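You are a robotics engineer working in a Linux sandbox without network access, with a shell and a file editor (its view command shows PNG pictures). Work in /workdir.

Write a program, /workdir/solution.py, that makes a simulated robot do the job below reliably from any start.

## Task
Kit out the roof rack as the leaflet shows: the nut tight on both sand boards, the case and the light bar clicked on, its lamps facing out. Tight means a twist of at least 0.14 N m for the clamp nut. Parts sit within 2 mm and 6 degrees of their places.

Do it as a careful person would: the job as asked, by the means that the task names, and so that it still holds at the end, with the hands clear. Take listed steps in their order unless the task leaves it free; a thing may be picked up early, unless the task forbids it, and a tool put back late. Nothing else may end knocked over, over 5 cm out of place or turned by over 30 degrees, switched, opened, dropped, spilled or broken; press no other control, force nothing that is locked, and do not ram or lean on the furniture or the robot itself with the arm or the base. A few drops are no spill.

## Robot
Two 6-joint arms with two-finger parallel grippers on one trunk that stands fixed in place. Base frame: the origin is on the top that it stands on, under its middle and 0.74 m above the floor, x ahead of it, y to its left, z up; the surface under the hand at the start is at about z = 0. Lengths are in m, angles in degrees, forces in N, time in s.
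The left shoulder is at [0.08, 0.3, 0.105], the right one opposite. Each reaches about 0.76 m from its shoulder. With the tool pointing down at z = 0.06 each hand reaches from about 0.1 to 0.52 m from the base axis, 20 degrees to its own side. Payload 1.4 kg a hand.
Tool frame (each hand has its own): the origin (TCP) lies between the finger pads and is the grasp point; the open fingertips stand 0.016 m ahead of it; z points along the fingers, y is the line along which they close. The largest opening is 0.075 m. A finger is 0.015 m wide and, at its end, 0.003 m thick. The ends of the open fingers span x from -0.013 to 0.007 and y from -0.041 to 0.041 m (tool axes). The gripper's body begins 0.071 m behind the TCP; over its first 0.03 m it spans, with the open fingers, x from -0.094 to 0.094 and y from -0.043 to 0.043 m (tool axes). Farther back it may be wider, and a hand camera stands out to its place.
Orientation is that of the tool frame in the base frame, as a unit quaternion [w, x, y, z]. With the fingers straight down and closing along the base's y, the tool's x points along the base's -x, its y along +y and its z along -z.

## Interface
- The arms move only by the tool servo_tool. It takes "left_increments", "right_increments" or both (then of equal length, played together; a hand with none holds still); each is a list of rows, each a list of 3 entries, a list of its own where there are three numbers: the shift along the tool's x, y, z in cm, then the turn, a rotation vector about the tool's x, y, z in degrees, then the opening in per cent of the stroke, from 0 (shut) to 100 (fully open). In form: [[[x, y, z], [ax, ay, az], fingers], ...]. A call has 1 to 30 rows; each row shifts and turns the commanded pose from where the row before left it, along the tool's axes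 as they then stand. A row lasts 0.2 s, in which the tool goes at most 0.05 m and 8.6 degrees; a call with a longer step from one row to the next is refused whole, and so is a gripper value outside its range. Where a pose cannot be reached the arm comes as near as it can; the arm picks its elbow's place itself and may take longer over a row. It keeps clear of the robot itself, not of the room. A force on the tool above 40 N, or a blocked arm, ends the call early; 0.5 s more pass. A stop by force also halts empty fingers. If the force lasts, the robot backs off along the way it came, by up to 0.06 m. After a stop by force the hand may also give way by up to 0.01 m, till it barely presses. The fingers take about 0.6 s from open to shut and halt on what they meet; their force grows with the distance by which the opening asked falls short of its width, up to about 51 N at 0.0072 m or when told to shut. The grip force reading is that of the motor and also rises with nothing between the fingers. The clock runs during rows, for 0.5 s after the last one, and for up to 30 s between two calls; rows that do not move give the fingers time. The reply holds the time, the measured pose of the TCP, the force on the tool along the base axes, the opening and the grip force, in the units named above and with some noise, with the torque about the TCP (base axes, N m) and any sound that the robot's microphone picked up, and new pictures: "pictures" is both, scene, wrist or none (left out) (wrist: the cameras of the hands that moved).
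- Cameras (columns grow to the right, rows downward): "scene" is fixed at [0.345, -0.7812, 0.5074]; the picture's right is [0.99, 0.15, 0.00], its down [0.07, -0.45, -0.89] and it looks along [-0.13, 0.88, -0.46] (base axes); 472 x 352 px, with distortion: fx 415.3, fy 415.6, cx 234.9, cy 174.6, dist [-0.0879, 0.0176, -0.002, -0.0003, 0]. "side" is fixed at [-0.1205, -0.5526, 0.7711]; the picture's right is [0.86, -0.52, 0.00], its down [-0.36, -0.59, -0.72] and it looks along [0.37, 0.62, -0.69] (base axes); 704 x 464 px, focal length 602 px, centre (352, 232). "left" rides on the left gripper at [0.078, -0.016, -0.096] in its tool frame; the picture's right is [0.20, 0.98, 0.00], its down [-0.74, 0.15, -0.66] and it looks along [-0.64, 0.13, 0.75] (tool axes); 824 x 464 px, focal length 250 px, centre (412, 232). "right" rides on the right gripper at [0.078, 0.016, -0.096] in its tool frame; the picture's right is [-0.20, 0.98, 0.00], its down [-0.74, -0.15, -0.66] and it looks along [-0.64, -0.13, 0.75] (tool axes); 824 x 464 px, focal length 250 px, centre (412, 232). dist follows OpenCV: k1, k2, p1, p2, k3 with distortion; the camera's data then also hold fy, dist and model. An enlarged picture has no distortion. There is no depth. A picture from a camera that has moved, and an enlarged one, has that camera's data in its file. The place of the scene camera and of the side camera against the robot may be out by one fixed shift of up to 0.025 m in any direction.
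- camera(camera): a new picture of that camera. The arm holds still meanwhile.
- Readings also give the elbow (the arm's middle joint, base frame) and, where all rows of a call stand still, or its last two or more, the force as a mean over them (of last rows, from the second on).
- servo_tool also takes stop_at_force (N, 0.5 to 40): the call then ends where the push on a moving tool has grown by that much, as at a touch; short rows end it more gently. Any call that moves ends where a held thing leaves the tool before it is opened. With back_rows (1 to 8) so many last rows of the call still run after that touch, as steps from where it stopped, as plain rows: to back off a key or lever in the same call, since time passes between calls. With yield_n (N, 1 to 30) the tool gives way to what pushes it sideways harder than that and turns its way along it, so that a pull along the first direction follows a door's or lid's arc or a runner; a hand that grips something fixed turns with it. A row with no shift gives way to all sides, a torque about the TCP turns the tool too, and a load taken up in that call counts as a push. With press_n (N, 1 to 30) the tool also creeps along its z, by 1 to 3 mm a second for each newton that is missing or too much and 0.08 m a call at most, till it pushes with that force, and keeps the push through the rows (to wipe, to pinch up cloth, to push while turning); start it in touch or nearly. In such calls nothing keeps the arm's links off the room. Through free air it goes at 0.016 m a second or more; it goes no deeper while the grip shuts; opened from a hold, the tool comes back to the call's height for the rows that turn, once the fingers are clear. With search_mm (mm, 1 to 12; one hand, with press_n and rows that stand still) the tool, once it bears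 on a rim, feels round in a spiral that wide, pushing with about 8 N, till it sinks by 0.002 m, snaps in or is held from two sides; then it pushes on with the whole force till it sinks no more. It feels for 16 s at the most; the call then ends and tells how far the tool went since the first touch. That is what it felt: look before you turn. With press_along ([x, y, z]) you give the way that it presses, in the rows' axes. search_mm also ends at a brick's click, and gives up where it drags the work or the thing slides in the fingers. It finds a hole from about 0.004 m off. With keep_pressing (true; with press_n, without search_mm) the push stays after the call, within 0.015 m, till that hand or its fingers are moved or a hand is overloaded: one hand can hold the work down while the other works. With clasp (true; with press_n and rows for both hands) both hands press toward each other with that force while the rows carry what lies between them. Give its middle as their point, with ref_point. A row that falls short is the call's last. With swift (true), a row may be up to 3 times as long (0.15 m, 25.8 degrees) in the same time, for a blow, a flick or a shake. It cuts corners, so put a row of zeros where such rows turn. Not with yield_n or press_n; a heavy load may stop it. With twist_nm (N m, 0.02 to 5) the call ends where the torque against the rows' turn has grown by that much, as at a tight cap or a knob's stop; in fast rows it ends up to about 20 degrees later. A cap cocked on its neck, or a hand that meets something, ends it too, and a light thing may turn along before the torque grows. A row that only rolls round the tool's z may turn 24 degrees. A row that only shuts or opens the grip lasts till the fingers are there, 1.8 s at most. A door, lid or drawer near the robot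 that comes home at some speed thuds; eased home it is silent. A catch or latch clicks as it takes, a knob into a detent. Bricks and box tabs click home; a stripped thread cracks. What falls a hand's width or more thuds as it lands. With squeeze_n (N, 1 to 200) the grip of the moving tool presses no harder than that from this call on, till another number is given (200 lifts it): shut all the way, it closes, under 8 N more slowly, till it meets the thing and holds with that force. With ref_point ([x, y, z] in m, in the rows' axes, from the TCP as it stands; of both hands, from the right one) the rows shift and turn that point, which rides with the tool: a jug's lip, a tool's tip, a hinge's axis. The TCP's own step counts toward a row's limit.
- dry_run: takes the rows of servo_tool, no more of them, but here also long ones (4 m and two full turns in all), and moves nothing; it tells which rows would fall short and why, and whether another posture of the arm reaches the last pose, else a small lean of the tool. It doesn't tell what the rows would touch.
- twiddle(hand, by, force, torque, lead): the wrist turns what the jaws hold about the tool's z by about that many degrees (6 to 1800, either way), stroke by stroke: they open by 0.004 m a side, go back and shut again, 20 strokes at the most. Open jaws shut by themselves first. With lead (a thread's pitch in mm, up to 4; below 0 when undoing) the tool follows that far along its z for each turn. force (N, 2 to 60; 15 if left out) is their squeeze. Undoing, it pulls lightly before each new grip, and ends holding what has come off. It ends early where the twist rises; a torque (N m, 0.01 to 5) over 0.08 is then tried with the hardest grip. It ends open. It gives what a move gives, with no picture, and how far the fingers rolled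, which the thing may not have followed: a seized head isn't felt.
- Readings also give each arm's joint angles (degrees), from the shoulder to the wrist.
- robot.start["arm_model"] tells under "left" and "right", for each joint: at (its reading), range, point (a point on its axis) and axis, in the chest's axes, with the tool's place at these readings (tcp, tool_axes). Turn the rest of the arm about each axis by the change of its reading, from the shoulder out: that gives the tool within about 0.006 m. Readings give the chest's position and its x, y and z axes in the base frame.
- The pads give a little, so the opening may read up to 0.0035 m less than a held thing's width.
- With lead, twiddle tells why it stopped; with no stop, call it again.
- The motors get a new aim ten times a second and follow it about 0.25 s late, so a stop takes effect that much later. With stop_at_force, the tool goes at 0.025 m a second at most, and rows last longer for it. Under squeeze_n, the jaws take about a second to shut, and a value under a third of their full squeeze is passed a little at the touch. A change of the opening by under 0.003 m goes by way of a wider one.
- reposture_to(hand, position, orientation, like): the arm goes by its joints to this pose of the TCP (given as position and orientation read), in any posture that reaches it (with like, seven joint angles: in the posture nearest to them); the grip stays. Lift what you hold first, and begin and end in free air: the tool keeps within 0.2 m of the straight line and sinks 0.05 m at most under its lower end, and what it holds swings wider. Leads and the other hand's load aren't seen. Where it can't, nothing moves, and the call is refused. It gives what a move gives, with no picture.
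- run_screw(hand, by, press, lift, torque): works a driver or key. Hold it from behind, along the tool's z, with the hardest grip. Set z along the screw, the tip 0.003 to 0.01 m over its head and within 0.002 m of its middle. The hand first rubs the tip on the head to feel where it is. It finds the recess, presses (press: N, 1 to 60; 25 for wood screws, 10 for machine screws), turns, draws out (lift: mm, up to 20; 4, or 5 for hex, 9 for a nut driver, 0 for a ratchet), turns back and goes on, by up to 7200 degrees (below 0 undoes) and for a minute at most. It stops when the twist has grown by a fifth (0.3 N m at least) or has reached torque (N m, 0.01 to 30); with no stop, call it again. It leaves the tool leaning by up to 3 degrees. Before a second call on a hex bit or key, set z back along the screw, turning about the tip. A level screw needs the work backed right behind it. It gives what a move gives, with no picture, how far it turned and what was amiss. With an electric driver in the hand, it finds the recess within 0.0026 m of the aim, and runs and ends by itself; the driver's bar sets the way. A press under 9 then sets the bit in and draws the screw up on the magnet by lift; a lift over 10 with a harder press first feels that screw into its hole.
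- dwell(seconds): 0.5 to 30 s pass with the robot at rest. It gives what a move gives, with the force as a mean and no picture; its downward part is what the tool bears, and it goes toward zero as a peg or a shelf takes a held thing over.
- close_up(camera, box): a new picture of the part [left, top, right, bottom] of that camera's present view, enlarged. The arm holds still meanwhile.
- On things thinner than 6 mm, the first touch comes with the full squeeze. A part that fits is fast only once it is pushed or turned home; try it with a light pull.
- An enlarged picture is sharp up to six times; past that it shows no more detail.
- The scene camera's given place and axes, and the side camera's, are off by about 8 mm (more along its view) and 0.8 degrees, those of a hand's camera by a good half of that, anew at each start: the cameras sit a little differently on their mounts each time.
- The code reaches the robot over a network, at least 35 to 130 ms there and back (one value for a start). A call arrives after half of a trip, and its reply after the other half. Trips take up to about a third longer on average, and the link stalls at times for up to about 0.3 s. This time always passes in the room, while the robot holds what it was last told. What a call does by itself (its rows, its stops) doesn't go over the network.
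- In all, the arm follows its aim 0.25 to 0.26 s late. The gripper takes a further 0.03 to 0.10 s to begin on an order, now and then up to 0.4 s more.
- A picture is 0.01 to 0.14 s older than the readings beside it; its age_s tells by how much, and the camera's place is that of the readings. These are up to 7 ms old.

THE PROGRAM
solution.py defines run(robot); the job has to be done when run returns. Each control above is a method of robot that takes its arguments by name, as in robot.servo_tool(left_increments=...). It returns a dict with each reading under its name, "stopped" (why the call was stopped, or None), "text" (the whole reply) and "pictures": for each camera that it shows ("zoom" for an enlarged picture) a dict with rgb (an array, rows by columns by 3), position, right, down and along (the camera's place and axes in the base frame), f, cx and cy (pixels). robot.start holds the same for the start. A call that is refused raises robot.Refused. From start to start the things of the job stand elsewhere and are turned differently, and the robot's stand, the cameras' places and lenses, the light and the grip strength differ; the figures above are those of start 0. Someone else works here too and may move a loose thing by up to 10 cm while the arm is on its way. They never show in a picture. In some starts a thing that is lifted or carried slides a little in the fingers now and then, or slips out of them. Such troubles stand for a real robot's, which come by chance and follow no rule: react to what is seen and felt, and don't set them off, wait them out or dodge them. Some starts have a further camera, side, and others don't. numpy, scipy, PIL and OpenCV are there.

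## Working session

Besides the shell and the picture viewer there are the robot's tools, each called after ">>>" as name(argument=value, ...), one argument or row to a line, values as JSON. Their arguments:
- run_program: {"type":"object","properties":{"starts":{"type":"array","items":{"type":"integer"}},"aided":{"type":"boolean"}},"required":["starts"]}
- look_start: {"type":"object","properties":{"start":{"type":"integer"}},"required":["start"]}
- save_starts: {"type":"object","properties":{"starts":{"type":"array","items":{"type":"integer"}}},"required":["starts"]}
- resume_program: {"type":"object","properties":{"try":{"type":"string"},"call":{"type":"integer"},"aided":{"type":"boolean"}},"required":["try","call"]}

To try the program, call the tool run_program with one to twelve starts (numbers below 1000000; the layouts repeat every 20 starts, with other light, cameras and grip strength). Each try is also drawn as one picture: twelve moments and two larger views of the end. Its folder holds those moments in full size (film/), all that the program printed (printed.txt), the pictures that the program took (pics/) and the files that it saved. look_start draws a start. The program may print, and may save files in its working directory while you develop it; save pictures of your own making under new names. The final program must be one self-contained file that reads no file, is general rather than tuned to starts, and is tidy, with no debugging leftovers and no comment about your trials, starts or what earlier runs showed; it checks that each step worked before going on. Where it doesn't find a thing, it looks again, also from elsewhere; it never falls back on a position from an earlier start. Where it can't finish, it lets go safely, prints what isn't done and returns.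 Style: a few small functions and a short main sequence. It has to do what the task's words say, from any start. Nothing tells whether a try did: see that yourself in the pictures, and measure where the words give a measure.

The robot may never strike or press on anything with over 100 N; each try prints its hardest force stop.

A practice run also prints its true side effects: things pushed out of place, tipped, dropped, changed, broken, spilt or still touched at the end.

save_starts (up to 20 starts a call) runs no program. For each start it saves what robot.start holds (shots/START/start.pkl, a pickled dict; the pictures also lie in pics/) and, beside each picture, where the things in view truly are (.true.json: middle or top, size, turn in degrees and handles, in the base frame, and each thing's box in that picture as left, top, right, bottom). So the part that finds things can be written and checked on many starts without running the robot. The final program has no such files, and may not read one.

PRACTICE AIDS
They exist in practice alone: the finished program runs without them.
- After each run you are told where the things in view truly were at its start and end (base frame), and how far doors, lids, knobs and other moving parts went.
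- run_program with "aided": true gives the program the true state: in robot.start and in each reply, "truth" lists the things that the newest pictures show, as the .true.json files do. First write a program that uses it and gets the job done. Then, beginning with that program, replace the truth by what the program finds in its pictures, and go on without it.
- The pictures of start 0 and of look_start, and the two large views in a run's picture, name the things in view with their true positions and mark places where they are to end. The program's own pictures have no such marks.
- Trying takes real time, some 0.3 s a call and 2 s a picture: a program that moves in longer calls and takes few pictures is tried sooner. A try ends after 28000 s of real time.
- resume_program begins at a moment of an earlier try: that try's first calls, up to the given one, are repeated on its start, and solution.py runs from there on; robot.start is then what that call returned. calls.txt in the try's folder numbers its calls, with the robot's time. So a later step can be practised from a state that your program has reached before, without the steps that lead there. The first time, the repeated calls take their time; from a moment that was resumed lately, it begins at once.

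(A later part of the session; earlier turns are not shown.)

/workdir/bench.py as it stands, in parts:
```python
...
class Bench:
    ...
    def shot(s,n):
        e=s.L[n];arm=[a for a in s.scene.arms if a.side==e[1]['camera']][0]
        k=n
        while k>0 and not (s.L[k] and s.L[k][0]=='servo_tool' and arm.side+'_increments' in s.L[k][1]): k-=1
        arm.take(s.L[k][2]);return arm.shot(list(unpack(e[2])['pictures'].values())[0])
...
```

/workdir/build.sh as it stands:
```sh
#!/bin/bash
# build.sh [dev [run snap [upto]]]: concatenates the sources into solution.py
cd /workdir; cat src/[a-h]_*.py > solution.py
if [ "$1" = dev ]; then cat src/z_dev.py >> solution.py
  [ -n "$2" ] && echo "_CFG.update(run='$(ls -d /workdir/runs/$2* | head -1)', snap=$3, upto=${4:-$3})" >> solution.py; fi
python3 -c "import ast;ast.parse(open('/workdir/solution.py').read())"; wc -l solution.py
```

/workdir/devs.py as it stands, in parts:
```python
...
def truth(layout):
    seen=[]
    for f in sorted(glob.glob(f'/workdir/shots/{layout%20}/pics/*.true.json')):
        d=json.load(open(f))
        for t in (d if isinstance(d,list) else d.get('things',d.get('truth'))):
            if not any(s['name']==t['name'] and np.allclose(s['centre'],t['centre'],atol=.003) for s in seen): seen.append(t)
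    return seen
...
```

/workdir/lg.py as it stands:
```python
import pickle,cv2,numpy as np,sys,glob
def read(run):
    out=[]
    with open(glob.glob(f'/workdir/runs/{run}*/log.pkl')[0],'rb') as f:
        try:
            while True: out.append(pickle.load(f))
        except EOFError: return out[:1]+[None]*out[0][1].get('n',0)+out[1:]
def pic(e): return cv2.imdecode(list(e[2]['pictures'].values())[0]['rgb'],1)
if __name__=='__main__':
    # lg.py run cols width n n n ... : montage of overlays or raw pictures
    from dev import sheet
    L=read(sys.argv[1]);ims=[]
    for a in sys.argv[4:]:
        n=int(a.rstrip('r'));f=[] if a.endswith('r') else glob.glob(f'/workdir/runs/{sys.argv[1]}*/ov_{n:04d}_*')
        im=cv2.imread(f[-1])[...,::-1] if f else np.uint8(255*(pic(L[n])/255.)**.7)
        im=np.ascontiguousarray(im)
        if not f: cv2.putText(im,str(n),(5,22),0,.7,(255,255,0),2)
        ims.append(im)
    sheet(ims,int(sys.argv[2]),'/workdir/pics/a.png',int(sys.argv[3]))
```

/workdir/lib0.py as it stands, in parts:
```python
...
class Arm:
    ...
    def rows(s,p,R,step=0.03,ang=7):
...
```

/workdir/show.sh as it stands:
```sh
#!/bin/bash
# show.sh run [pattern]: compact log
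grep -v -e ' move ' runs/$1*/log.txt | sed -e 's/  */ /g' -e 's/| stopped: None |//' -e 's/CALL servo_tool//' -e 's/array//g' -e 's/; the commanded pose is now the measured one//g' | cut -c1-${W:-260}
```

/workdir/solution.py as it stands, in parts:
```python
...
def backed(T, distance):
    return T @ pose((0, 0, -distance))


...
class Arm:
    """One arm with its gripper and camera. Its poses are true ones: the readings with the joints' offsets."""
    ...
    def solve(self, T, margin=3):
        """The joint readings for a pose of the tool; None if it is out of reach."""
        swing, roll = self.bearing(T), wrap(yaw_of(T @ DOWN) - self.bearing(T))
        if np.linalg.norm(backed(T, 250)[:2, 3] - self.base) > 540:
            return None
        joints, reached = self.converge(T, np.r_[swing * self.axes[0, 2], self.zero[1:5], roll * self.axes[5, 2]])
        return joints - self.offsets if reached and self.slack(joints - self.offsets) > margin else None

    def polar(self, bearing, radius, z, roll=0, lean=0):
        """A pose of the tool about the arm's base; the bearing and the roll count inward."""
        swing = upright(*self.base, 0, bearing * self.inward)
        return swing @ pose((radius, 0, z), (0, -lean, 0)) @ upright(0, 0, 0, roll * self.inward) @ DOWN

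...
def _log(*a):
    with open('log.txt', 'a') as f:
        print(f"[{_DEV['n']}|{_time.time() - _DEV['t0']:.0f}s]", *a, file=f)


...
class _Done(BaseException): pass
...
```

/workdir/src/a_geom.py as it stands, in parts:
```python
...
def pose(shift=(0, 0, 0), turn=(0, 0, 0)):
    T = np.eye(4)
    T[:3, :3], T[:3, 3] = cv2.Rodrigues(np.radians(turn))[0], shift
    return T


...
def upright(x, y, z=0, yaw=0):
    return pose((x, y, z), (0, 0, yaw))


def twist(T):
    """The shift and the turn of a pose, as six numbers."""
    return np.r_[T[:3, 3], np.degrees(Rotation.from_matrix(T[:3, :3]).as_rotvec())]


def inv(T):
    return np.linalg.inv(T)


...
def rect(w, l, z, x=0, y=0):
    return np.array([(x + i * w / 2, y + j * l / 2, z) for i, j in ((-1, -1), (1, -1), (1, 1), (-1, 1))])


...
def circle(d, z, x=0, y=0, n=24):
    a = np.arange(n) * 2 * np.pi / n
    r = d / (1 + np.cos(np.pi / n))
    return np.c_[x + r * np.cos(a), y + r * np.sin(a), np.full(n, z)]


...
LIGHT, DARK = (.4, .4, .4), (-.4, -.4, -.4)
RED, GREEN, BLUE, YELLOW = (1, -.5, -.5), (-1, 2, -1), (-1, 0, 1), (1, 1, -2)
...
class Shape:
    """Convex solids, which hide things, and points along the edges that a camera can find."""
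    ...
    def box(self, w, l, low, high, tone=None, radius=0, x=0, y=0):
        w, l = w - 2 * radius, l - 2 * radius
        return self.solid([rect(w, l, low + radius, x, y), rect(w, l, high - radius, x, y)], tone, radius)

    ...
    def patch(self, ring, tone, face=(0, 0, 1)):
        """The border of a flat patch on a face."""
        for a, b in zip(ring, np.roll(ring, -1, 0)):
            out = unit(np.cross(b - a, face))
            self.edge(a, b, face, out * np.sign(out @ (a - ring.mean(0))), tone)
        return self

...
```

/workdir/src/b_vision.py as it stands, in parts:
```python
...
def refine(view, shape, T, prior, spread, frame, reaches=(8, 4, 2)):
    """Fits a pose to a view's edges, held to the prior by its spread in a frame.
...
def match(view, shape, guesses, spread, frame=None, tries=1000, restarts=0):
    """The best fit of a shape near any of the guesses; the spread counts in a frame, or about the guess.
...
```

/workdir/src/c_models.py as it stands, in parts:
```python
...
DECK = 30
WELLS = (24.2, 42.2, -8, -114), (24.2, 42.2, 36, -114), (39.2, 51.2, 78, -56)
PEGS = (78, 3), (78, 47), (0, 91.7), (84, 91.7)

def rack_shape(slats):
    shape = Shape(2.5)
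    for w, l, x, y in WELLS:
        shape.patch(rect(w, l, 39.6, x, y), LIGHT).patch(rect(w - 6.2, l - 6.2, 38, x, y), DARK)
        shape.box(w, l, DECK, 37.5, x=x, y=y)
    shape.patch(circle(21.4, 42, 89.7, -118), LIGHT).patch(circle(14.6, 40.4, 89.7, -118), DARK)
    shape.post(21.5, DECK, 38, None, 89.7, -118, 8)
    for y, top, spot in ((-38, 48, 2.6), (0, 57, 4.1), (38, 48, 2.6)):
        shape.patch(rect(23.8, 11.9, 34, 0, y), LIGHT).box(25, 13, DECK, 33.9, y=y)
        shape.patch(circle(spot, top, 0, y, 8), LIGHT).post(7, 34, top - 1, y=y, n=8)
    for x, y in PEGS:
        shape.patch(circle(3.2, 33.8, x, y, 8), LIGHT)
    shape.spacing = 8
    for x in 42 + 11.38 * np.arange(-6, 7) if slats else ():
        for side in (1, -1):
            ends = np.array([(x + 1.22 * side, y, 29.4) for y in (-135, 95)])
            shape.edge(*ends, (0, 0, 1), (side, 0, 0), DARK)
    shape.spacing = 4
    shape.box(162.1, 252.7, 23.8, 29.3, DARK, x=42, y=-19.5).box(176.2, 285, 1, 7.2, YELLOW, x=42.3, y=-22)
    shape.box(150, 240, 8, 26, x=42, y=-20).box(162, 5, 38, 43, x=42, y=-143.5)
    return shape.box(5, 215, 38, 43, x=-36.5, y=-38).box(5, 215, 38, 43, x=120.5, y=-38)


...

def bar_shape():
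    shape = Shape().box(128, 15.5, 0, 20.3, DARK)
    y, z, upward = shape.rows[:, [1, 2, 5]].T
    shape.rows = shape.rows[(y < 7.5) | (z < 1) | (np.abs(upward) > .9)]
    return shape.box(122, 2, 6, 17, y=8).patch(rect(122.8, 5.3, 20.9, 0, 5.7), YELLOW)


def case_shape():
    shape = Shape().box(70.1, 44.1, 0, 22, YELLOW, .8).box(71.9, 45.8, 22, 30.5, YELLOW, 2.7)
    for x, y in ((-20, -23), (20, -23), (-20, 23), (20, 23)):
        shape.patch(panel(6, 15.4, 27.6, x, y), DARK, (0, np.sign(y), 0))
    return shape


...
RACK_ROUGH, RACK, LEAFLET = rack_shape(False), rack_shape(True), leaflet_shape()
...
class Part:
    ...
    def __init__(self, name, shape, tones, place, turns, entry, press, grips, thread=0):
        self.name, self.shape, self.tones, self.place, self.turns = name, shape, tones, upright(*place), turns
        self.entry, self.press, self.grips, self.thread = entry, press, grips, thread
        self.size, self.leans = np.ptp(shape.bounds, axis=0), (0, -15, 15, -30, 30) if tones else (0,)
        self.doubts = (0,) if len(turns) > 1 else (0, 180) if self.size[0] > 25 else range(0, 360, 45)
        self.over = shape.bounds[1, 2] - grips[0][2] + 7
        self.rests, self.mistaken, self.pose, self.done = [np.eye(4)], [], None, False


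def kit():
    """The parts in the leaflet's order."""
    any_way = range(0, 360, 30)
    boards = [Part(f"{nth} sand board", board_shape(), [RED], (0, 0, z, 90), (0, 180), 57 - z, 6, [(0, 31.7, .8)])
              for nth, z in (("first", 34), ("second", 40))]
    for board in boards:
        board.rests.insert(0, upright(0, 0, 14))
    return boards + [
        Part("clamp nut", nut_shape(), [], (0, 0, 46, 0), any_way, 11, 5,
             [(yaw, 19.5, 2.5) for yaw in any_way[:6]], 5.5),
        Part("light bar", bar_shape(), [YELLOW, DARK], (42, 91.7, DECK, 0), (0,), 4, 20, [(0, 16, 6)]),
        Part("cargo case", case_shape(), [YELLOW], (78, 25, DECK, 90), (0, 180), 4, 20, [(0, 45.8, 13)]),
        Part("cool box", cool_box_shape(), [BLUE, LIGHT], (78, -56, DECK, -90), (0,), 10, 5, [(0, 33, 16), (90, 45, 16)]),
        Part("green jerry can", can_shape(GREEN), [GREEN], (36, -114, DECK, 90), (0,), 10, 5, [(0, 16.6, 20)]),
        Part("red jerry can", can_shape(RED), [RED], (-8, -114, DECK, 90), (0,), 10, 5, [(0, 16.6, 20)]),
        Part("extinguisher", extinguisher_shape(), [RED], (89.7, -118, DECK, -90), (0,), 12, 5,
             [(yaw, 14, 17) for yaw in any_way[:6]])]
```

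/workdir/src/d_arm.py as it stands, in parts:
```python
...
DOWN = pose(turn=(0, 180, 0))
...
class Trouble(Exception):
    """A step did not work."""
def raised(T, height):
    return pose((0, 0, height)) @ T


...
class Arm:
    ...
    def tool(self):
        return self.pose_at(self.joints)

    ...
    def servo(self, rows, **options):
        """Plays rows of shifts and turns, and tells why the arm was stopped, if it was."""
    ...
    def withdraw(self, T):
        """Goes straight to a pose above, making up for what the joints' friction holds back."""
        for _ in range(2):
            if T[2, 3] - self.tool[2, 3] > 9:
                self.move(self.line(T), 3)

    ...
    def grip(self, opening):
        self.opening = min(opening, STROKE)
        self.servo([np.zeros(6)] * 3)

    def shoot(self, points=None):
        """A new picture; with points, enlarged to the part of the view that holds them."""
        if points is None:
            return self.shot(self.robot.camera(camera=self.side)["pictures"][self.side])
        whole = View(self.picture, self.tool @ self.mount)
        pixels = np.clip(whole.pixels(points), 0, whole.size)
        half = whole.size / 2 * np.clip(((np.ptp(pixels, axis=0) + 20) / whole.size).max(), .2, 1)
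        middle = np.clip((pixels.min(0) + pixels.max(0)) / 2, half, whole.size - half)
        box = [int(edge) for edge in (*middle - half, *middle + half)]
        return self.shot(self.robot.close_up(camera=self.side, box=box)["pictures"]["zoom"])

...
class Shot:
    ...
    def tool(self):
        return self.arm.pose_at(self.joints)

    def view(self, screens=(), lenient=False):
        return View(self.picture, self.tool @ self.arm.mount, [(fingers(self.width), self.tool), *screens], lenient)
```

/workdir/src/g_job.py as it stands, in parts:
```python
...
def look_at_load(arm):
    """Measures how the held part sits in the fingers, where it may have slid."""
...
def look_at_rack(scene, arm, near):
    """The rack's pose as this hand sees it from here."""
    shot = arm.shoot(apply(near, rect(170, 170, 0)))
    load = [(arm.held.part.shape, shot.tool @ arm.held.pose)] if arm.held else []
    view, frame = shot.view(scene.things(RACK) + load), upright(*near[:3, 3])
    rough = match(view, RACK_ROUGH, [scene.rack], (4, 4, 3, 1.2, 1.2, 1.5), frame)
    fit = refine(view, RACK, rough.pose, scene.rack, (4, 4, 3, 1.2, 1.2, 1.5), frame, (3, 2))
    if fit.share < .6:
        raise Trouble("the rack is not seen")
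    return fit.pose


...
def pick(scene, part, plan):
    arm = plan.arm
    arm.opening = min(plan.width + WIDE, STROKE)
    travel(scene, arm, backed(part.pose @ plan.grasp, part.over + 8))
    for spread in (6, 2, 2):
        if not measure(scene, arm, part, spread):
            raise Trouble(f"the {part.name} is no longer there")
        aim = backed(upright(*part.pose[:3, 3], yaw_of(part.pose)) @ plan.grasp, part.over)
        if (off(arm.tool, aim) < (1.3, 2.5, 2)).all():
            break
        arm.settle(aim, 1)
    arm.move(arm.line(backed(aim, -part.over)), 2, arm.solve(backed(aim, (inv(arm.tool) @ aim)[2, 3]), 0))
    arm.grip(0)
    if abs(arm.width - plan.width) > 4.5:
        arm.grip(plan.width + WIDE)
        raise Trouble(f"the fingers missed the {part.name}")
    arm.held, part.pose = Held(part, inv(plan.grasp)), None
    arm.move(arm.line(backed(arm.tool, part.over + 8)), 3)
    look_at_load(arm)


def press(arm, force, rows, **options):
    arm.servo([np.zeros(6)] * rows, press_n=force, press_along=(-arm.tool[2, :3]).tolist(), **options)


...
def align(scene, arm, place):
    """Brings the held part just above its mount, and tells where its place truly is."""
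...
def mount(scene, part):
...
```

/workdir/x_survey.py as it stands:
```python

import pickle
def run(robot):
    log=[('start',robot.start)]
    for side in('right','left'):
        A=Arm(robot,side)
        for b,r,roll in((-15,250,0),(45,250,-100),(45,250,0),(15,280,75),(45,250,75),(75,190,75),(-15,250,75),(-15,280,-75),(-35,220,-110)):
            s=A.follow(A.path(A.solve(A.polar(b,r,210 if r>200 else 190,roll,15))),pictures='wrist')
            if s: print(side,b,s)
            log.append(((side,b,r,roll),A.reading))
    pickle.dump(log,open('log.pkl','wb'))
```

```bash
cd /workdir && python3 - <<'EOF'
p='src/c_models.py';s=open(p).read()
s=s.replace("PEGS = (78, 3), (78, 47), (0, 91.7), (84, 91.7)","PEGS = (77.8, 3.2), (77.8, 47.3), (0, 91.8), (84.2, 91.8)")
s=s.replace("circle(21.4, 42, 89.7, -118), LIGHT).patch(circle(14.6, 40.4, 89.7, -118)","circle(21.4, 41.5, 90, -118), LIGHT).patch(circle(14.7, 39.9, 90, -118)").replace("None, 89.7, -118, 8)","None, 90, -118, 8)").replace("(89.7, -118, DECK, -90)","(90, -118, DECK, -90)")
s=s.replace("""    shape.spacing = 8
    for x in 42 + 11.38""","""    for x, y in product((-34.1, 118), (-156.2, 116.2)):
        shape.patch(circle(6.8, 10.3, x, y, 12), BLUE)
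    shape.spacing = 8
    for x in 42 + 11.39""")
s=s.replace("shape.box(162.1, 252.7, 23.8, 29.3, DARK, x=42, y=-19.5).box(176.2, 285, 1, 7.2, YELLOW, x=42.3, y=-22)","shape.box(163.6, 254, 25.7, 28.5, DARK, x=42, y=-19.3).box(175.3, 288.2, .4, 8.3, YELLOW, x=41.9, y=-20)")
old=s[s.index("def bar_shape():"):s.index("def case_shape")]
s=s.replace(old,'''def bar_shape():
    """Its glossy ends mirror the table, so its length is taken from its top and its stripe."""
    shape = Shape(3).box(127.6, 15.5, 0, 20.2, DARK)
    shape.patch(rect(128, 15, 20.2), DARK).patch(rect(122.2, 5.25, 20.9, 0, 5.7), YELLOW)
    y, z, along, owner = shape.rows[:, [1, 2, 3, 16]].T
    lengthwise = (np.abs(along) > .9) & ((owner == 0) & ((y < 0) | (z < 1)) | (z > 20.5))
    ends = shape.rows[(np.abs(along) < .1) & (owner < 0)]
    shape.rows = np.vstack([shape.rows[lengthwise], ends, ends[ends[:, 2] > 20.5].repeat(4, 0)])
    return shape.box(122, 2, 6, 17, y=8)


''')
s=s.replace("(42, 91.7, DECK, 0), (0,), 4, 20, [(0, 16, 6)]","(42.1, 91.8, DECK, 0), (0,), 6, 20, [(0, 16, 10)]").replace("(78, 25, DECK, 90), (0, 180), 4, 20","(77.8, 25.2, DECK, 90), (0, 180), 6, 20")
open(p,'w').write(s)
EOF
cat > t22.py <<'EOF'
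from bench import *
rng=np.random.default_rng(1);res={0:[],1:[]};tt=[0,0]
for run,snap,items in (('018',298,[(168,2,2),(184,3,None),(318,3,3),(323,3,3),(333,3,3),(340,3,'on')]),('018',364,[(385,3,6),(426,7,7),(457,8,8),(472,9,None)]),('010',56,[(72,0,0),(117,1,None)])):
    B=Bench(run,snap);sc=B.scene
    for n,done,held in items:
        sh=B.shot(n);scr=[(p.shape,sc.rack@p.place) for k,p in enumerate(sc.parts[:done]) if k not in(4,5)]
        if held=='on': scr.append((sc.parts[3].shape,upright(-6,0,6)@sc.rack@sc.parts[3].place))
        elif held is not None:
            p=sc.parts[held];z={0:16.5,2:17.4,3:18,6:36,7:33,8:35}[held];scr.append((p.shape,sh.tool@inv(upright(0,0,z)@DOWN)))
        v=sh.view(scr);fr=upright(*sh.tool[:2,3],30);S=(4,4,3,1.2,1.2,1.5)
        ref=match(v,RACK,[sc.rack],S,fr,restarts=30);out=[]
        for k in range(6):
            e=rng.normal(size=6)*(4,4,3,1,1,1.3);G=fr@pose(e[:3],e[3:])@inv(fr)@ref.pose
            t=time.time();a=match(v,RACK,[G],S,fr,restarts=30);tt[0]+=time.time()-t
            t=time.time();b=refine(v,RACK,match(v,RACK_ROUGH,[G],S,fr,restarts=30).pose,G,S,fr,(3,2));tt[1]+=time.time()-t
            for j,f in enumerate((a,b)): res[j].append(np.linalg.norm(twist(inv(fr)@f.pose@inv(ref.pose)@fr)[:3]))
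            out.append(f'{res[0][-1]:.1f}/{res[1][-1]:.1f}')
        print(n,round(ref.share,2),twist(inv(fr)@ref.pose@inv(sc.rack)@fr),*out)
print(tt)
EOF
cat > t23.py <<'EOF'
from bench import *
rng=np.random.default_rng(1)
B=Bench('018',298);bar=B.scene.parts[3];ims=[]
for n in (315,317,322,327,332):
    sh=B.shot(n);v=sh.view(lenient=True)
    for k in range(3):
        e=rng.normal(size=6)*(3,.3,3,.5,4,.5);G=sh.tool@pose(e[:3],e[3:])@inv(upright(2,0,17)@DOWN)
        f=match(v,bar.shape,[G],(4,.7,4,1.5,8,1.5),sh.tool,restarts=120)
        print(n,round(f.share,2),round(f.support),twist(inv(f.pose)@sh.tool@DOWN),end=' | ')
    print()
for n in (301,303,307,311,341):
    sh=B.shot(n);v=sh.view(lenient=n>303)
    for k in range(3):
        e=rng.normal(size=6)*(3,3,2,.5,.5,2);G=(upright(452,157,0,-79.5) if n<340 else upright(322,128,30,0))@pose(e[:3],e[3:])
        f=match(v,bar.shape,[G],(4,4,4,1.5,1.5,6),restarts=60)
        print(n,round(f.share,2),round(f.support),twist(f.pose),end=' | ')
    print()
EOF
python3 t22.py > o1.txt & python3 t23.py; wait; cat o1.txt
```

```text
315 0.95 82 [ 2.2  0.1 16.9 -0.1 -0.1  0.5] | 315 0.93 82 [ 2.   0.2 16.6  0.2  0.9  0.7] | 315 0.97 84 [ 2.2  0.1 16.9  0.2 -0.   0.5] | 
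317 0.92 80 [ 2.1 -0.1 17.3 -0.2  0.3  0.5] | 317 0.91 79 [ 2.1 -0.  17.1 -0.2  0.2  0.5] | 317 0.93 84 [ 1.8  0.5 15.   0.6  2.9  1.1] | 
322 0.94 82 [ 2.3  0.1 16.7  0.2 -0.1  0.4] | 322 0.96 83 [ 2.3  0.1 16.7 -0.1 -0.   0.4] | 322 0.95 83 [ 2.  -0.1 17.5 -0.8  0.5  0.5] | 
327 0.93 81 [ 2.  -0.1 17.6 -0.5  0.5  0.5] | 327 0.94 82 [ 2.1 -0.  17.1 -0.8  0.2  0.4] | 327 0.94 81 [ 2.2  0.1 16.9 -0.3 -0.   0.3] | 
332 0.95 83 [ 2.1 -0.  17.3  0.2  0.3  0.4] | 332 0.95 82 [ 2.   0.1 16.7  0.2  1.   0.5] | 332 0.96 83 [ 2.2  0.  17.  -0.1  0.1  0.3] | 
301 1.0 118 [451.3 161.    0.6   0.1  -0.  -79.8] | 301 1.0 119 [451.5 160.9  -0.2  -0.4  -0.2 -79.9] | 301 1.0 118 [451.2 160.7   1.5   0.   -0.6 -79.9] | 
303 0.95 112 [451.3 156.7   1.7  -0.5  -0.5 -80.2] | 303 1.0 117 [451.4 156.9   0.7  -0.2   0.2 -80.1] | 303 1.0 117 [451.4 157.1   1.   -0.    0.4 -80. ] | 
307 0.98 117 [452.3 159.2   0.9  -0.2   0.2 -79.7] | 307 0.98 117 [452.3 159.1   0.9  -0.2   0.3 -79.7] | 307 0.98 117 [452.3 159.2   0.9  -0.    0.2 -79.7] | 
311 0.93 111 [451.9 159.2   1.6  -0.4  -0.3 -79.8] | 311 0.98 117 [452.  159.2   0.2  -0.5   0.3 -79.8] | 311 0.98 117 [452.  159.4   0.5  -0.2   0.4 -79.7] | 
341 0.8 102 [318.8 128.8  35.6   0.5   0.8   0.5] | 341 0.85 111 [319.3 128.9  33.7   0.4  -1.    0.2] | 341 0.82 107 [317.9 128.2  36.   -1.   -0.1   0.3] | 
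168 0.88 [-1.2 -0.3  1.1 -0.5  0.1  0.1] 0.0/0.0 0.0/0.0 0.0/0.0 0.0/0.0 0.0/0.0 0.0/0.0
184 0.9 [-1.7  0.9  0.2 -0.   0.5  0.2] 0.0/0.0 0.0/0.0 0.0/0.0 0.0/0.0 0.0/0.0 0.0/0.0
318 0.92 [-5.1  0.3 -0.2  0.4  0.4 -0.1] 0.0/0.0 0.0/0.0 0.0/0.0 0.2/0.0 0.0/0.0 0.0/0.0
323 0.93 [-4.2  1.4 -0.8  0.3  0.4  0.1] 0.0/0.0 0.0/0.0 0.1/6.0 0.0/0.0 0.0/0.0 0.0/0.0
333 0.9 [-4.7  1.7 -0.6  0.1  0.5 -0. ] 0.0/0.0 0.0/0.1 0.1/0.1 0.1/0.0 0.0/0.0 0.1/0.1
340 0.87 [-6.8  0.2  0.1  0.3  0.4 -0.3] 0.1/0.1 0.0/0.0 0.1/0.1 0.2/0.2 0.1/0.0 0.0/0.0
385 0.97 [-0.4 -0.  -0.8  0.3 -0.1  0.1] 0.0/0.0 0.0/0.0 0.0/0.0 0.0/0.0 0.0/0.0 0.0/0.0
426 0.86 [-1.3  0.5 -0.3  0.2  0.   0.3] 0.0/0.0 0.1/0.1 0.1/0.1 0.1/0.1 0.1/0.0 0.1/0.1
457 0.93 [-1.2  0.8 -0.   0.2 -0.2  0.2] 0.1/0.1 0.2/0.2 0.0/0.0 0.1/0.0 0.1/0.1 0.0/0.0
472 0.83 [-0.5 -1.1  0.6 -0.2 -0.3  0.1] 0.0/0.0 0.2/0.1 0.1/0.2 0.0/0.0 0.0/0.0 0.2/0.1
72 0.91 [-1.6 -1.6  1.6 -0.4  0.1 -0.2] 0.0/0.1 0.1/0.1 0.1/0.1 0.1/0.1 0.0/0.1 0.1/0.1
117 0.89 [-1.  -0.4  1.4 -0.2  0.1  0.2] 0.1/0.2 0.1/0.1 0.3/0.4 0.3/0.3 0.1/0.1 0.1/0.1
[46.710957050323486, 48.2048020362854]
```

```bash
cd /workdir && python3 - <<'EOF'
p='src/g_job.py';s=open(p).read()
old=s[s.index("    rough = match(view, RACK_ROUGH"):s.index("    if fit.share < .6:\n        raise Trouble(\"the rack")]
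s=s.replace(old,"    fit = match(view, RACK, [scene.rack], (4, 4, 3, 1.2, 1.2, 1.5), frame, restarts=30)\n").replace("if fit.share < .6:\n        raise Trouble(\"the rack","if fit.share < .7:\n        raise Trouble(\"the rack")
s=s.replace("    arm.grip(0)\n    if abs(arm.width","    arm.squeeze(part.squeeze)\n    if abs(arm.width")
s=s.replace("        arm.grip(0)\n        stopped","        arm.squeeze(200)\n        stopped")
open(p,'w').write(s)
p='src/d_arm.py';s=open(p).read()
s=s.replace("""    def shoot(self""","""    def squeeze(self, force):
        self.opening = 0
        self.servo([np.zeros(6)] * 8, squeeze_n=force)

    def shoot(self""")
open(p,'w').write(s)
p='src/c_models.py';s=open(p).read()
s=s.replace("        self.size, self.leans =","        self.squeeze = 14 if name in ('cargo case', 'cool box') else 30\n        self.size, self.leans =")
open(p,'w').write(s)
p='src/b_vision.py';s=open(p).read()
open(p,'w').write(s)
EOF
cat > x_click.py <<'EOF'

def _where(scene, arm, place, tag):
    look_at_load(arm)
    goal = look_at_rack(scene, arm, scene.rack @ place) @ place
    _log('>>>>', tag, twist(inv(goal) @ arm.tool @ arm.held.pose))
    return twist(inv(goal) @ arm.tool @ arm.held.pose), goal


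_seat = seat
def seat(scene, arm, place):
    part = arm.held.part
    if part.press < 20: return _seat(scene, arm, place)
    for dx, dy in ((3, 0), (0, 2), (1.5, 0), (0, 0)):
        align(scene, arm, place @ upright(dx, dy, -1))
        _where(scene, arm, place, f'above {dx} {dy}')
        press(arm, 4, 12)
        _where(scene, arm, place, 'touch')
        if dx == 3:
            press(arm, 8, 8, search_mm=5)
            _where(scene, arm, place, 'searched')
        if dx or dy:
            press(arm, 1, 6)
            arm.withdraw(raised(arm.tool, 20))
    for f in (8, 12, 16, 22, 28):
        press(arm, f, 10)
        if _where(scene, arm, place, f'pressed {f}')[0][2] < 1: break
    press(arm, 1, 6)
    _where(scene, arm, place, 'eased')
EOF
./build.sh dev 018 298 && python3 - <<'EOF'
s=open('/workdir/solution.py').read()
i=s.index("_CFG.update(run=")
s=s[:i]+open('/workdir/x_click.py').read()+"\n_m2=mount\ndef mount(scene,part):\n    if part.name.startswith('green'): raise _Done()\n    _m2(scene,part)\n"+s[i:]
open('/workdir/solution.py','w').write(s)
EOF
```

```text
1313 solution.py
```

>>> resume_program(
  try="018_start40",
  call=298,
)

```text
start 40: the program ran to its end; ended at 962 s after 169 calls; force stops 0; side effects: none; picture: runs/019_start40/film.png
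truly, at the start (base frame, m): sand board middle [0.297, 0.311, 0.017], turned -18.0 degrees; sand board middle [0.279, 0.256, 0.017], turned -18.0 degrees; model jerry can middle [0.447, -0.009, 0.024], turned 104.0 degrees; model jerry can middle [0.393, -0.25, 0.024], turned -67.0 degrees; model extinguisher middle [0.501, -0.27, 0.022], turned -62.0 degrees; model cool box middle [0.327, -0.2, 0.016], turned -1.0 degrees; clamp nut middle [0.122, 0.054, 0.006], turned 157.0 degrees; model cargo case middle [0.245, -0.274, 0.015], turned -170.0 degrees; light bar middle [0.457, 0.157, 0.011], turned -169.0 degrees; board rest middle [0.288, 0.283, 0.007], turned -18.0 degrees; spur gear middle [0.351, 0.422, 0.02], turned -90.0 degrees; output gear middle [0.275, 0.422, 0.027], turned -90.0 degrees; gear block middle [0.313, 0.46, 0.006], turned -90.0 degrees; input gear middle [0.351, 0.498, 0.032], turned -90.0 degrees; idler gear middle [0.275, 0.498, 0.027], turned -90.0 degrees; thumb nut middle [0.423, 0.53, 0.006], turned -90.0 degrees
truly, at the end (base frame, m): sand board middle [0.288, 0.036, 0.043], turned -90.0 degrees; sand board middle [0.288, 0.036, 0.037], turned -90.0 degrees; model jerry can middle [0.447, -0.009, 0.024], turned 104.0 degrees; model jerry can middle [0.393, -0.25, 0.024], turned -67.0 degrees; model extinguisher middle [0.501, -0.27, 0.022], turned -62.0 degrees; model cool box middle [0.366, -0.021, 0.045], turned -90.0 degrees; clamp nut middle [0.288, 0.035, 0.052], turned -64.0 degrees; model cargo case middle [0.181, -0.29, 0.015], turned 112.0 degrees; light bar middle [0.33, 0.127, 0.04], turned -90.0 degrees; idler gear middle [0.275, 0.498, 0.027], turned -90.0 degrees; output gear middle [0.275, 0.422, 0.027],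 turned -90.0 degrees; gear block middle [0.313, 0.46, 0.006], turned -90.0 degrees; input gear middle [0.351, 0.498, 0.032], turned -90.0 degrees; spur gear middle [0.351, 0.422, 0.02], turned -90.0 degrees; roof rack leaflet middle [0.611, 0.1, 0.133], turned -93.0 degrees; board rest middle [0.288, 0.283, 0.007], turned -18.0 degrees
the cargo case is no longer there
```

```bash
cd /workdir; W=250 ./show.sh 019 | grep -v -e ' off ' -e 'rack share' -e 'load share' | sed 's/ t [0-9.]* / /'
```

```text
[298|425s] #### MOUNT light bar
[301|436s] measure share 1.00 n 137 [451.1 161.1 -0.4 -0.2 -0.2 -79.8] True
[301|436s] = inspect True
[301|436s] PLAN light bar [451.1 161.1 -0.4 -0.2 -0.2 -79.8] 25.6 ('left', ([-0. , 0. , 25.7, 0. , -0. , 0. ]), ([328.8, 127.8, 30. , 0. , 0. , -0.8]))
[303|446s] measure share 0.98 n 114 [451.4 157.3 0.7 -0.1 0.3 -80.1] True
[306|452s] measure share 0.93 n 112 [452.2 159.1 1.4 -0.6 -0.4 -79.8] True
[310|460s] measure share 0.94 n 111 [452. 159.1 1.5 -0.6 -0.4 -79.8] True
[315|472s]  {'squeeze_n': 30} [([0.457, 0.1555, 0.0302], [0.5, -1.2, 1.5], 0.05, -52.8)]  
[317|476s] = pick 
[328|511s] >>>> above 3 0 [ 2.9 -0.3 9.8 0.2 -0.1 0. ]
[329|517s]  {'press_n': 4} [([0.3346, 0.1246, 0.0636], [2.4, -2.5, 6.5], 0.04, 30.9)]  
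[331|521s] >>>> touch [ 2.9 0.1 4.8 0.4 -0.1 0.2]
[332|546s]  {'press_n': 8, 'search_mm': 5} [([0.3333, 0.121, 0.0622], [5.2, 1.3, 11.6], -0.11, 31.2)]  the left tool went since the first touch: [0.0, -0.0009, -0.0012]
[334|550s] >>>> searched [ 2.6 -0.8 5.4 0.6 -0.1 0.1]
[335|554s]  {'press_n': 1} [([0.3329, 0.1205, 0.0626], [1.5, 2.9, 2.9], -0.08, 31.3)]  
[349|585s] >>>> above 0 2 [0.2 3. 8.5 0.5 0. 0.1]
[350|590s]  {'press_n': 4} [([0.3325, 0.1272, 0.0625], [1.0, -2.0, 6.1], -0.01, 30.3)]  
[352|595s] >>>> touch [ 1. 2.9 4.8 0.8 -0.3 0.1]
[353|599s]  {'press_n': 1} [([0.3325, 0.1273, 0.0626], [0.7, -1.6, 4.0], 0.05, 30.3)]  
[364|628s] >>>> above 1.5 0 [ 1.2 -0.5 8.4 0.4 0.3 0.4]
[365|636s]  {'press_n': 4} [([0.3322, 0.1246, 0.0565], [0.0, -1.3, 3.1], 0.0, 30.7)]  heard: snap
[367|642s] >>>> touch [-0. -0.1 -0.1 0.2 0.3 0.4]
[368|646s]  {'press_n': 1} [([0.3322, 0.1246, 0.0564], [-0.6, -1.5, 3.6], -0.03, 30.7)]  
[380|678s] >>>> above 0 0 [ 0. 0.4 8.5 -0.3 1. 0.3]
[381|686s]  {'press_n': 4} [([0.3327, 0.1245, 0.0572], [1.5, -2.3, 6.0], 0.03, 30.2)]  
[383|691s] >>>> touch [ 0.2 -0.1 0.9 -0.3 1.2 0.4]
[384|697s]  {'press_n': 8} [([0.3321, 0.1246, 0.0562], [2.8, -2.9, 10.1], 0.0, 30.2)]  heard: snap
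[386|701s] >>>> pressed 8 [-0.1 -0.3 0.1 -0.3 0.3 0.4]
[387|706s]  {'press_n': 1} [([0.332, 0.1248, 0.0565], [-0.8, -1.4, 3.5], -0.01, 30.2)]  
[389|710s] >>>> eased [-0.1 -0.2 0.2 -0.3 0.4 0.4]
[394|722s] measure share 0.94 n 109 [323.8 129.5 30.4 0.3 1. -0.3] True
[394|722s] = check 
[394|722s] #### MOUNT cargo case
[398|736s] measure share 0.79 n 93 [ 236.9 -273.6 -1.4 -0.1 -0.7 -170.5] True
[398|736s] = inspect True
[398|736s] PLAN cargo case [ 236.9 -273.6 -1.4 -0.1 -0.7 -170.5] 16.2 ('right', ([ 0. , -0. , 28.7, 0. , -0. , 180. ]), ([ 194., -300., 0., 0., 0., 60.]))
[400|743s] measure share 0.98 n 90 [ 235.7 -274.7 -1.6 0.3 -0.7 -170.7] True
[403|748s] measure share 0.98 n 88 [ 235.5 -274.2 -1.6 0.2 -0.8 -170.7] True
[405|755s]  {'squeeze_n': 14} [([0.2461, -0.2736, 0.0249], [1.5, -0.2, 1.6], 0.0, -4.1)]  
[407|759s] = pick 
[412|785s]  {'press_n': 3} [([0.2013, -0.3003, 0.0262], [-1.4, 0.5, 5.9], 0.06, 98.5)]  
[415|790s] = set_aside 
[418|797s] measure share 0.92 n 77 [ 193.2 -298.1 -1.2 -0.2 1. 60.5] True
[418|797s] = inspect True
[418|797s] PLAN cargo case [ 193.2 -298.1 -1.2 -0.2 1. 60.5] 22.3 ('right', ([ -4.1, 0. , 29.7, 0. , -15. , 0. ]), ([363.6, 60.8, 30. , 0. , 0. , 89.2]))
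[421|803s] measure share 0.96 n 80 [ 193.1 -298.5 -1.3 -0.4 1.3 60.6] True
[439|910s] measure share 0.17 n 16 [ 193.7 -298. -1.4 -0.6 1.3 60.6] False
[439|910s] ! pick the cargo case is no longer there
[439|910s] #### MOUNT cool box
[442|929s] measure share 0.94 n 141 [ 319.1 -201.5 0.2 -0. 0.2 -2.1] True
[442|929s] = inspect True
[442|929s] PLAN cool box [ 319.1 -201.5 0.2 -0. 0.2 -2.1] 22.8 ('right', ([ -0. , -4.1, 32.7, 11.8, -11.8, 89.4]), ([362.7, -20.4, 30. , -0. , -0. , -90.8]))
[444|939s] measure share 0.74 n 103 [ 319.3 -198.1 -1.9 1.2 0.1 -2.3] True
[448|953s] measure share 0.76 n 106 [ 318.9 -197.7 -2.5 1.1 0.4 -2.1] True
[450|963s]  {'squeeze_n': 14} [([0.3303, -0.1983, 0.0305], [-0.5, 0.1, 1.7], 0.0, -69.8)]  
[452|970s] = pick 
[462|1037s]  {'press_n': 5} [([0.3625, -0.0138, 0.0609], [1.6, 1.9, 6.8], -0.09, 39.4)]  
[462|1037s] = seat 
[467|1048s] measure share 0.78 n 83 [362.1 -20.7 30.1 0.3 -0.5 -90.7] True
[467|1048s] = check 
[467|1048s] END
```

```bash
cd /workdir && grep -E '^\[(41[6-9]|42[0-9]|43[0-9]|45[3-9]|46[0-2])\|' runs/019*/log.txt | sed 's/  */ /g' | cut -c1-130; cat > calls.py <<'EOF'
import lg,numpy as np,sys
L=lg.read(sys.argv[1])
for n in range(int(sys.argv[2]),min(len(L),int(sys.argv[3])+1)):
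    e=L[n]
    if e[0]=='servo_tool':
        r=e[2];k=[k for k in e[1] if 'incr' in k][0];h=k.split('_')[0]
        print(n,h[0],len(e[1][k]),np.round(np.sum([x[0] for x in e[1][k]],0)*10,1),np.round(np.array(r[h+'_position'])*1000,1),r[h+'_wrist_force'],round(r[h+'_width']*1000,1),r[h+'_joint angles'],{a:b for a,b in e[1].items() if a!=k and a!='press_along'} or '',r['stopped'] or '')
EOF
python3 calls.py 019 419 439
```

```text
[418|797s] measure share 0.92 n 77 [ 193.2 -298.1 -1.2 -0.2 1. 60.5] True
[418|797s] = inspect True
[418|797s] PLAN cargo case [ 193.2 -298.1 -1.2 -0.2 1. 60.5] 22.3 ('right', array([ -4.1, 0. , 29.7, 0. , -15. , 0. ]), array([363
[421|803s] measure share 0.96 n 80 [ 193.1 -298.5 -1.3 -0.4 1.3 60.6] True
[421|803s] off [ 2.7 8.6 30.9 22.6 2.2 167.2]
[425|830s] move 1.5 miss [ -6.6 16.3 -33.2]
[429|852s] move 1.5 miss [ -7.3 17.7 -34.3]
[432|870s] move 1.5 miss [ -9.4 21.4 -34.6]
[434|885s] move 1.5 miss [-23.3 32.6 -29.9]
[436|895s] move 1.5 miss [-23.4 32.4 -29.9]
[438|904s] move 1.5 miss [-23.3 32.3 -29.9]
[439|910s] measure share 0.17 n 16 [ 193.7 -298. -1.4 -0.6 1.3 60.6] False
[439|910s] ! pick the cargo case is no longer there
[439|910s] #### MOUNT cool box
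[454|989s] load share 0.73 n 94 tool in part [ -0. -5.5 30.5 11.3 -11. 90. ] w 45.0
[455|997s] rack share 0.96 n 587 [ 0.3 -1.1 -0.2 0.3 -0.1 -0.1]
[455|997s] off [-1.1 6. 21.1 10.7 0.6 -0.2]
[456|1003s] move 1.5 miss [-0.2 1.9 1.4]
[457|1007s] move 1.5 miss [ 0.8 -0.8 0.4]
[458|1012s] move 1.5 miss [ 0.5 -0.6 -1.2]
[459|1015s] move 1.5 miss [ 0.3 -0.3 -0.4]
[460|1021s] load share 0.74 n 96 tool in part [ -0.1 -5.5 30.5 11.4 -10.9 90. ] w 45.0
[461|1030s] rack share 0.94 n 570 [ 1.1 -0.8 -0.4 0.2 -0.2 -0.1]
[461|1030s] off [-0.3 -0.1 -0.5 -0.3 -0.4 -0. ]
[461|1030s] off [-0.3 -0.1 -0.5 -0.3 -0.4 -0. ]
[462|1037s] CALL servo_tool {'press_n': 5} t 957.7 [([0.3625, -0.0138, 0.0609], [1.6, 1.9, 6.8], -0.09, 39.4)] | stopped: None | 
[462|1037s] off [-0.1 0.8 -1.1 -0.2 -0.3 0.1]
[462|1037s] off [-0.1 0.8 -1.1 -0.2 -0.3 0.1]
[462|1037s] off [-0.1 0.8 -1.1 -0.2 -0.3 0.1]
[462|1037s] = seat 
419 r 30 [  52.7   95.4 -125.6] [ 202.2 -300.4   24.6] [0.0, -1.2, 1.1] 67.3 [-17.3, -34.4, 0.0, 151.5, 59.8, 90.6, 98.7]  
420 r 11 [ 83.9 151.6  73.8] [ 191.4 -302.2   22.9] [-2.0, 0.4, -0.3] 67.3 [-19.9, -33.7, 0.0, 151.5, 59.8, 90.4, 84.7]  
422 r 30 [ 14.6 -17.6 -13.4] [ 186.9 -295.8   25.1] [0.7, -2.0, -0.7] 67.3 [-18.1, -33.3, 0.0, 150.9, 59.4, 89.5, 72.4]  
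423 r 30 [  1.9 -11.2 -11. ] [ 186.4 -295.8   25.1] [-0.9, 0.5, -0.9] 67.3 [-17.8, -33.0, 0.0, 150.8, 58.9, 89.5, 68.9]  
424 r 30 [-12.7 -13.7  -8.6] [ 186.7 -295.9   25.4] [-0.7, 0.3, -0.2] 67.3 [-17.8, -33.0, 0.0, 150.7, 58.9, 89.5, 68.8]  
425 r 26 [-14.7 -18.7   3.6] [ 188.8 -293.8   20.2] [1.1, -2.3, 1.4] 67.3 [-16.6, -33.5, 0.0, 152.1, 56.8, 89.5, 69.3]  
426 r 30 [ 10.9 -14.6 -15. ] [ 187.9 -293.2   19.5] [-1.1, -0.1, -0.4] 67.3 [-16.4, -33.8, 0.0, 152.4, 56.7, 89.5, 68.8]  
427 r 30 [ -2.7 -10.9 -12.7] [ 187.9 -293.2   19.5] [-1.7, 0.2, 1.1] 67.3 [-16.4, -33.8, 0.0, 152.4, 56.7, 89.5, 68.8]  
428 r 30 [-16.5 -16.1 -10.4] [ 187.8 -293.1   19.4] [-1.2, 0.4, 0.5] 67.3 [-16.3, -33.8, 0.0, 152.4, 56.7, 89.5, 68.8]  
429 r 14 [-5.9 -9.8  5.5] [ 188.1 -292.3   19.2] [-1.1, -3.1, 14.1] 67.4 [-15.7, -35.0, 0.0, 152.9, 56.4, 89.7, 69.0]  
430 r 30 [ -8.7 -11.7 -13.9] [ 187.3 -290.4   19.6] [0.5, -2.1, 12.6] 67.3 [-15.2, -35.2, 0.0, 152.9, 56.1, 89.2, 65.9]  
431 r 30 [-21.  -20.3 -11.8] [ 186.6 -290.    19.5] [-0.8, -0.9, 11.2] 67.3 [-15.2, -35.0, 0.0, 152.9, 55.9, 88.8, 64.0]  
432 r 3 [ 2.7 -1.   8.8] [ 186.1 -288.6   18.8] [-0.8, -5.1, 21.0] 67.3 [-14.2, -35.2, 0.0, 153.1, 55.9, 89.2, 64.6]  
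433 r 30 [-14.3 -14.6 -14.7] [ 172.9 -278.5   22.8] [-1.0, 5.6, 7.3] 66.6 [-13.1, -35.5, 0.0, 152.8, 55.0, 81.2, 28.7]  
434 r 21 [-11.  -14.8   0.9] [ 172.8 -278.5   22.7] [-2.6, 5.2, 8.2] 66.8 [-13.1, -35.5, 0.0, 152.8, 55.0, 81.2, 28.6]  
435 r 30 [-18.9 -20.9 -20.2] [ 172.7 -278.7   22.7] [-2.0, 4.7, 8.0] 66.9 [-13.1, -35.5, 0.0, 152.8, 55.0, 81.2, 28.4]  
436 r 2 [ 2.7 -1.   8.8] [ 172.7 -278.7   22.7] [-2.4, 4.1, 8.2] 66.9 [-13.1, -35.5, 0.0, 152.8, 55.0, 81.2, 28.4]  
437 r 30 [-19.  -20.9 -20.2] [ 172.8 -278.8   22.7] [-1.5, 4.4, 7.7] 66.9 [-13.0, -35.5, 0.0, 152.8, 55.0, 81.2, 28.4]  
438 r 2 [ 2.7 -1.   8.8] [ 172.8 -278.8   22.7] [-1.0, 5.0, 7.8] 66.9 [-13.0, -35.5, 0.0, 152.8, 55.0, 81.2, 28.4]  
```

```bash
cd /workdir && python3 calls.py 019 406 418; python3 - <<'EOF'
import lg
L=lg.read('019')
for n in (416,419,420,422,429):
    print(n,[l for l in L[n][2]['text'].split('\n') if not l.startswith(('left_','right_','chest'))], {k:v for k,v in L[n][2].items() if not k.startswith(('left_','right_','chest','text'))})
print(L[0][2]['arm_model']['right'])
EOF
grep -n -i "dry_run\|dry" -r old x_survey.py t*.py | head
```

```text
406 r 3 [ -1.1  -0.2 -32.6] [ 243.8 -274.8   51.8] [-0.1, 1.1, -2.5] 45.3 [8.9, -8.3, 0.0, 128.9, 58.0, 90.1, -4.2]  
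408 r 25 [ 11.6 -23.   -2.4] [ 201.4 -301.2   60.4] [0.6, -1.2, 2.6] 45.3 [-18.2, -36.6, 0.0, 144.2, 69.0, 90.1, 98.3]  
410 r 6 [-1.2 -0.5 25.3] [ 202.7 -304.    33.1] [0.8, -0.1, 1.9] 45.3 [-18.7, -34.7, 0.0, 149.8, 61.7, 90.5, 97.8]  
411 r 6 [ 1.9 -2.2 -2.2] [ 201.3 -300.9   35.5] [0.4, 0.7, 1.2] 45.3 [-17.6, -35.3, 0.0, 149.3, 62.8, 90.6, 98.3]  
412 r 10 [0. 0. 0.] [ 201.3 -300.3   26.2] [-1.4, 0.5, 5.9] 45.3 [-17.3, -34.5, 0.0, 151.1, 60.5, 90.6, 98.5] {'press_n': 3} 
413 r 3 [0. 0. 0.] [ 202.3 -300.5   24.6] [-0.4, -1.2, 2.0] 67.3 [-17.4, -34.4, 0.0, 151.5, 59.8, 90.6, 98.7]  
414 r 6 [ -0.1   1.7 -36.5] [ 202.3 -300.5   24.7] [0.4, -1.5, 1.6] 67.3 [-17.3, -34.4, 0.0, 151.5, 59.8, 90.6, 98.7]  
415 r 5 [ -0.1   1.7 -36.4] [ 202.3 -300.5   24.7] [0.6, -0.8, 2.1] 67.3 [-17.3, -34.4, 0.0, 151.5, 59.8, 90.6, 98.7]  
416 r 25 [ -4.7 -23.2 -69.1] [ 202.2 -300.5   24.6] [1.0, -0.8, 1.0] 67.3 [-17.3, -34.4, 0.0, 151.5, 59.8, 90.6, 98.7]  
416 ['time: 797.6', "right hand out of reach, approached as far as the arm can: row 1 (row 1: the arm would meet the robot's body; short by 0.021 m and 0.0 degrees)", "right joints allow a turn about the tool's z of: [0.0, -100.0]"] {'stopped': None, 'time': 797.6, 'right hand out of reach, approached as far as the arm can': "row 1 (row 1: the arm would meet the robot's body; short by 0.021 m and 0.0 degrees)", "right joints allow a turn about the tool's z of": [0.0, -100.0], 'pictures': {}}
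419 ['time: 799.9', "right hand out of reach, approached as far as the arm can: row 1 (row 1: the arm would meet the robot's body; short by 0.019 m and 0.0 degrees)", "right joints allow a turn about the tool's z of: [0.0, -100.0]"] {'stopped': None, 'time': 799.9, 'right hand out of reach, approached as far as the arm can': "row 1 (row 1: the arm would meet the robot's body; short by 0.019 m and 0.0 degrees)", "right joints allow a turn about the tool's z of": [0.0, -100.0], 'pictures': {}}
420 ['time: 800.9', "right hand out of reach, approached as far as the arm can: row 2 (row 2: the arm would meet the robot's body; short by 0.004 m and 4.0 degrees)", "right joints allow a turn about the tool's z of: [0.0, -80.0]"] {'stopped': None, 'time': 800.9, 'right hand out of reach, approached as far as the arm can': "row 2 (row 2: the arm would meet the robot's body; short by 0.004 m and 4.0 degrees)", "right joints allow a turn about the tool's z of": [0.0, -80.0], 'pictures': {}}
422 ['time: 808.0', "right joints allow a turn about the tool's z of: [0.0, -70.0]"] {'stopped': None, 'time': 808.0, "right joints allow a turn about the tool's z of": [0.0, -70.0], 'pictures': {}}
429 ['time: 850.5', "right joints allow a turn about the tool's z of: [10.0, -60.0]"] {'stopped': None, 'time': 850.5, "right joints allow a turn about the tool's z of": [10.0, -60.0], 'pictures': {}}
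{'at': [0.5, 26.31, 0.0, 73.74, 81.6, 89.46, 0.41], 'range': [[-148.0, 173.0], [-88.0, 118.0], [0.0, 0.0], [2.0, 175.0], [-88.0, 88.0], [2.0, 178.0], [-118.0, 118.0]], 'point': [[0.06, -0.3, -0.0409], [0.08, -0.2998, 0.0], [0.08, -0.2998, 0.0], [0.197, -0.2988, 0.2367], [0.4487, -0.2966, 0.253], [0.486, -0.2963, 0.1779], [0.4455, -0.2963, 0.1438]], 'axis': [[0.0, 0.0, 1.0], [-0.0088, 1.0, 0.0], [0.0, 0.0, 0.0], [-0.0088, 1.0, 0.0], [-0.0088, 1.0, 0.0], [-0.9996, -0.0088, 0.0287], [-0.0288, 0.0091, -0.9995]], 'slides': [False, False, False, False, False, False, False], 'tcp': [0.3978, -0.2952, 0.0141], 'tool_axes': [[-0.9996, -0.0017, 0.0288], [-0.0014, 1.0, 0.0091], [-0.0288, 0.0091, -0.9995]]}
```

```bash
cd /workdir && python3 - <<'EOF'
from devs import *
rows=[]
for l in range(20):
    for t in truth(l):
        if any(k in t['name'] for k in('sand','model','clamp','light')) and t['centre'][2]<.03:
            c=np.array(t['centre'][:2])*1000;d=[np.linalg.norm(c-(60,y)) for y in(-300,300)]
            rows.append((min(d),max(d),np.linalg.norm(c),l,t['name'],c))
for r in sorted(rows,key=lambda r:r[0])[:10]: print(np.round(r[:3]),*r[3:])
print()
for r in sorted(rows,key=lambda r:r[2])[:8]: print(np.round(r[:3]),*r[3:])
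EOF
cat src/[a-f]_*.py > solution.py; cat >> solution.py <<'EOF'

def run(robot):
    import pickle
    rng=np.random.default_rng(0);out=[]
    for side,n in(('right',900),('left',300)):
        arm=Arm(robot,side);k=0
        while k<n:
            b,r,z,roll,lean=rng.uniform((-60,90,15,-115,-32),(160,420,190,115,32));T=arm.polar(b,r,z,roll,lean)
            if k%2:
                if r>230 or b>60: continue
            elif np.linalg.norm(backed(T,100)[:2,3])>240: continue
            q=arm.solve(T,1)
            if q is None: continue
            way=[arm.tool,arm.polar(min(b,40),300,120,roll,0),T]
            if b>40: way.insert(2,arm.polar(b,min(r,170),max(z,100),roll,max(lean,0)))
            rows=[twist(inv(a)@c) for a,c in zip(way,way[1:])]
            rep=robot.dry_run(**{side+'_increments':[[list(m[:3]/10),list(m[3:]),100] for m in rows]})
            out.append((side,(b,r,z,roll,lean),T,q,len(rows),rep['text']));k+=1
    pickle.dump(out,open('dry.pkl','wb'))
EOF
```

```text
[ 90. 576. 306.] 8 model jerry can [ 145. -270.]
[ 92. 580. 311.] 4 model cool box [ 148. -273.]
[104. 548. 282.] 3 model cool box [ 146. -241.]
[108. 604. 339.] 1 model cool box [ 168. -294.]
[111. 636. 368.] 16 model cool box [ 168. -327.]
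[124. 503. 237.] 8 model cargo case [ 130. -198.]
[127. 481. 205.] 18 model extinguisher [  99. -179.]
[131. 536. 281.] 16 model cargo case [ 168. -225.]
[144. 527. 277.] 2 model cool box [ 176. -214.]
[149. 562. 315.] 15 light bar [198. 245.]

[285. 319.  97.] 18 model cool box [ 95. -17.]
[187. 413. 128.] 12 model jerry can [  60. -113.]
[254. 359. 133.] 0 clamp nut [122.  54.]
[265. 351. 137.] 8 clamp nut [130. -44.]
[187. 414. 138.] 6 model jerry can [  77. -114.]
[235. 379. 144.] 1 model jerry can [123. -74.]
[269. 352. 147.] 9 model jerry can [141. -43.]
[243. 375. 148.] 15 model jerry can [132. -68.]
```

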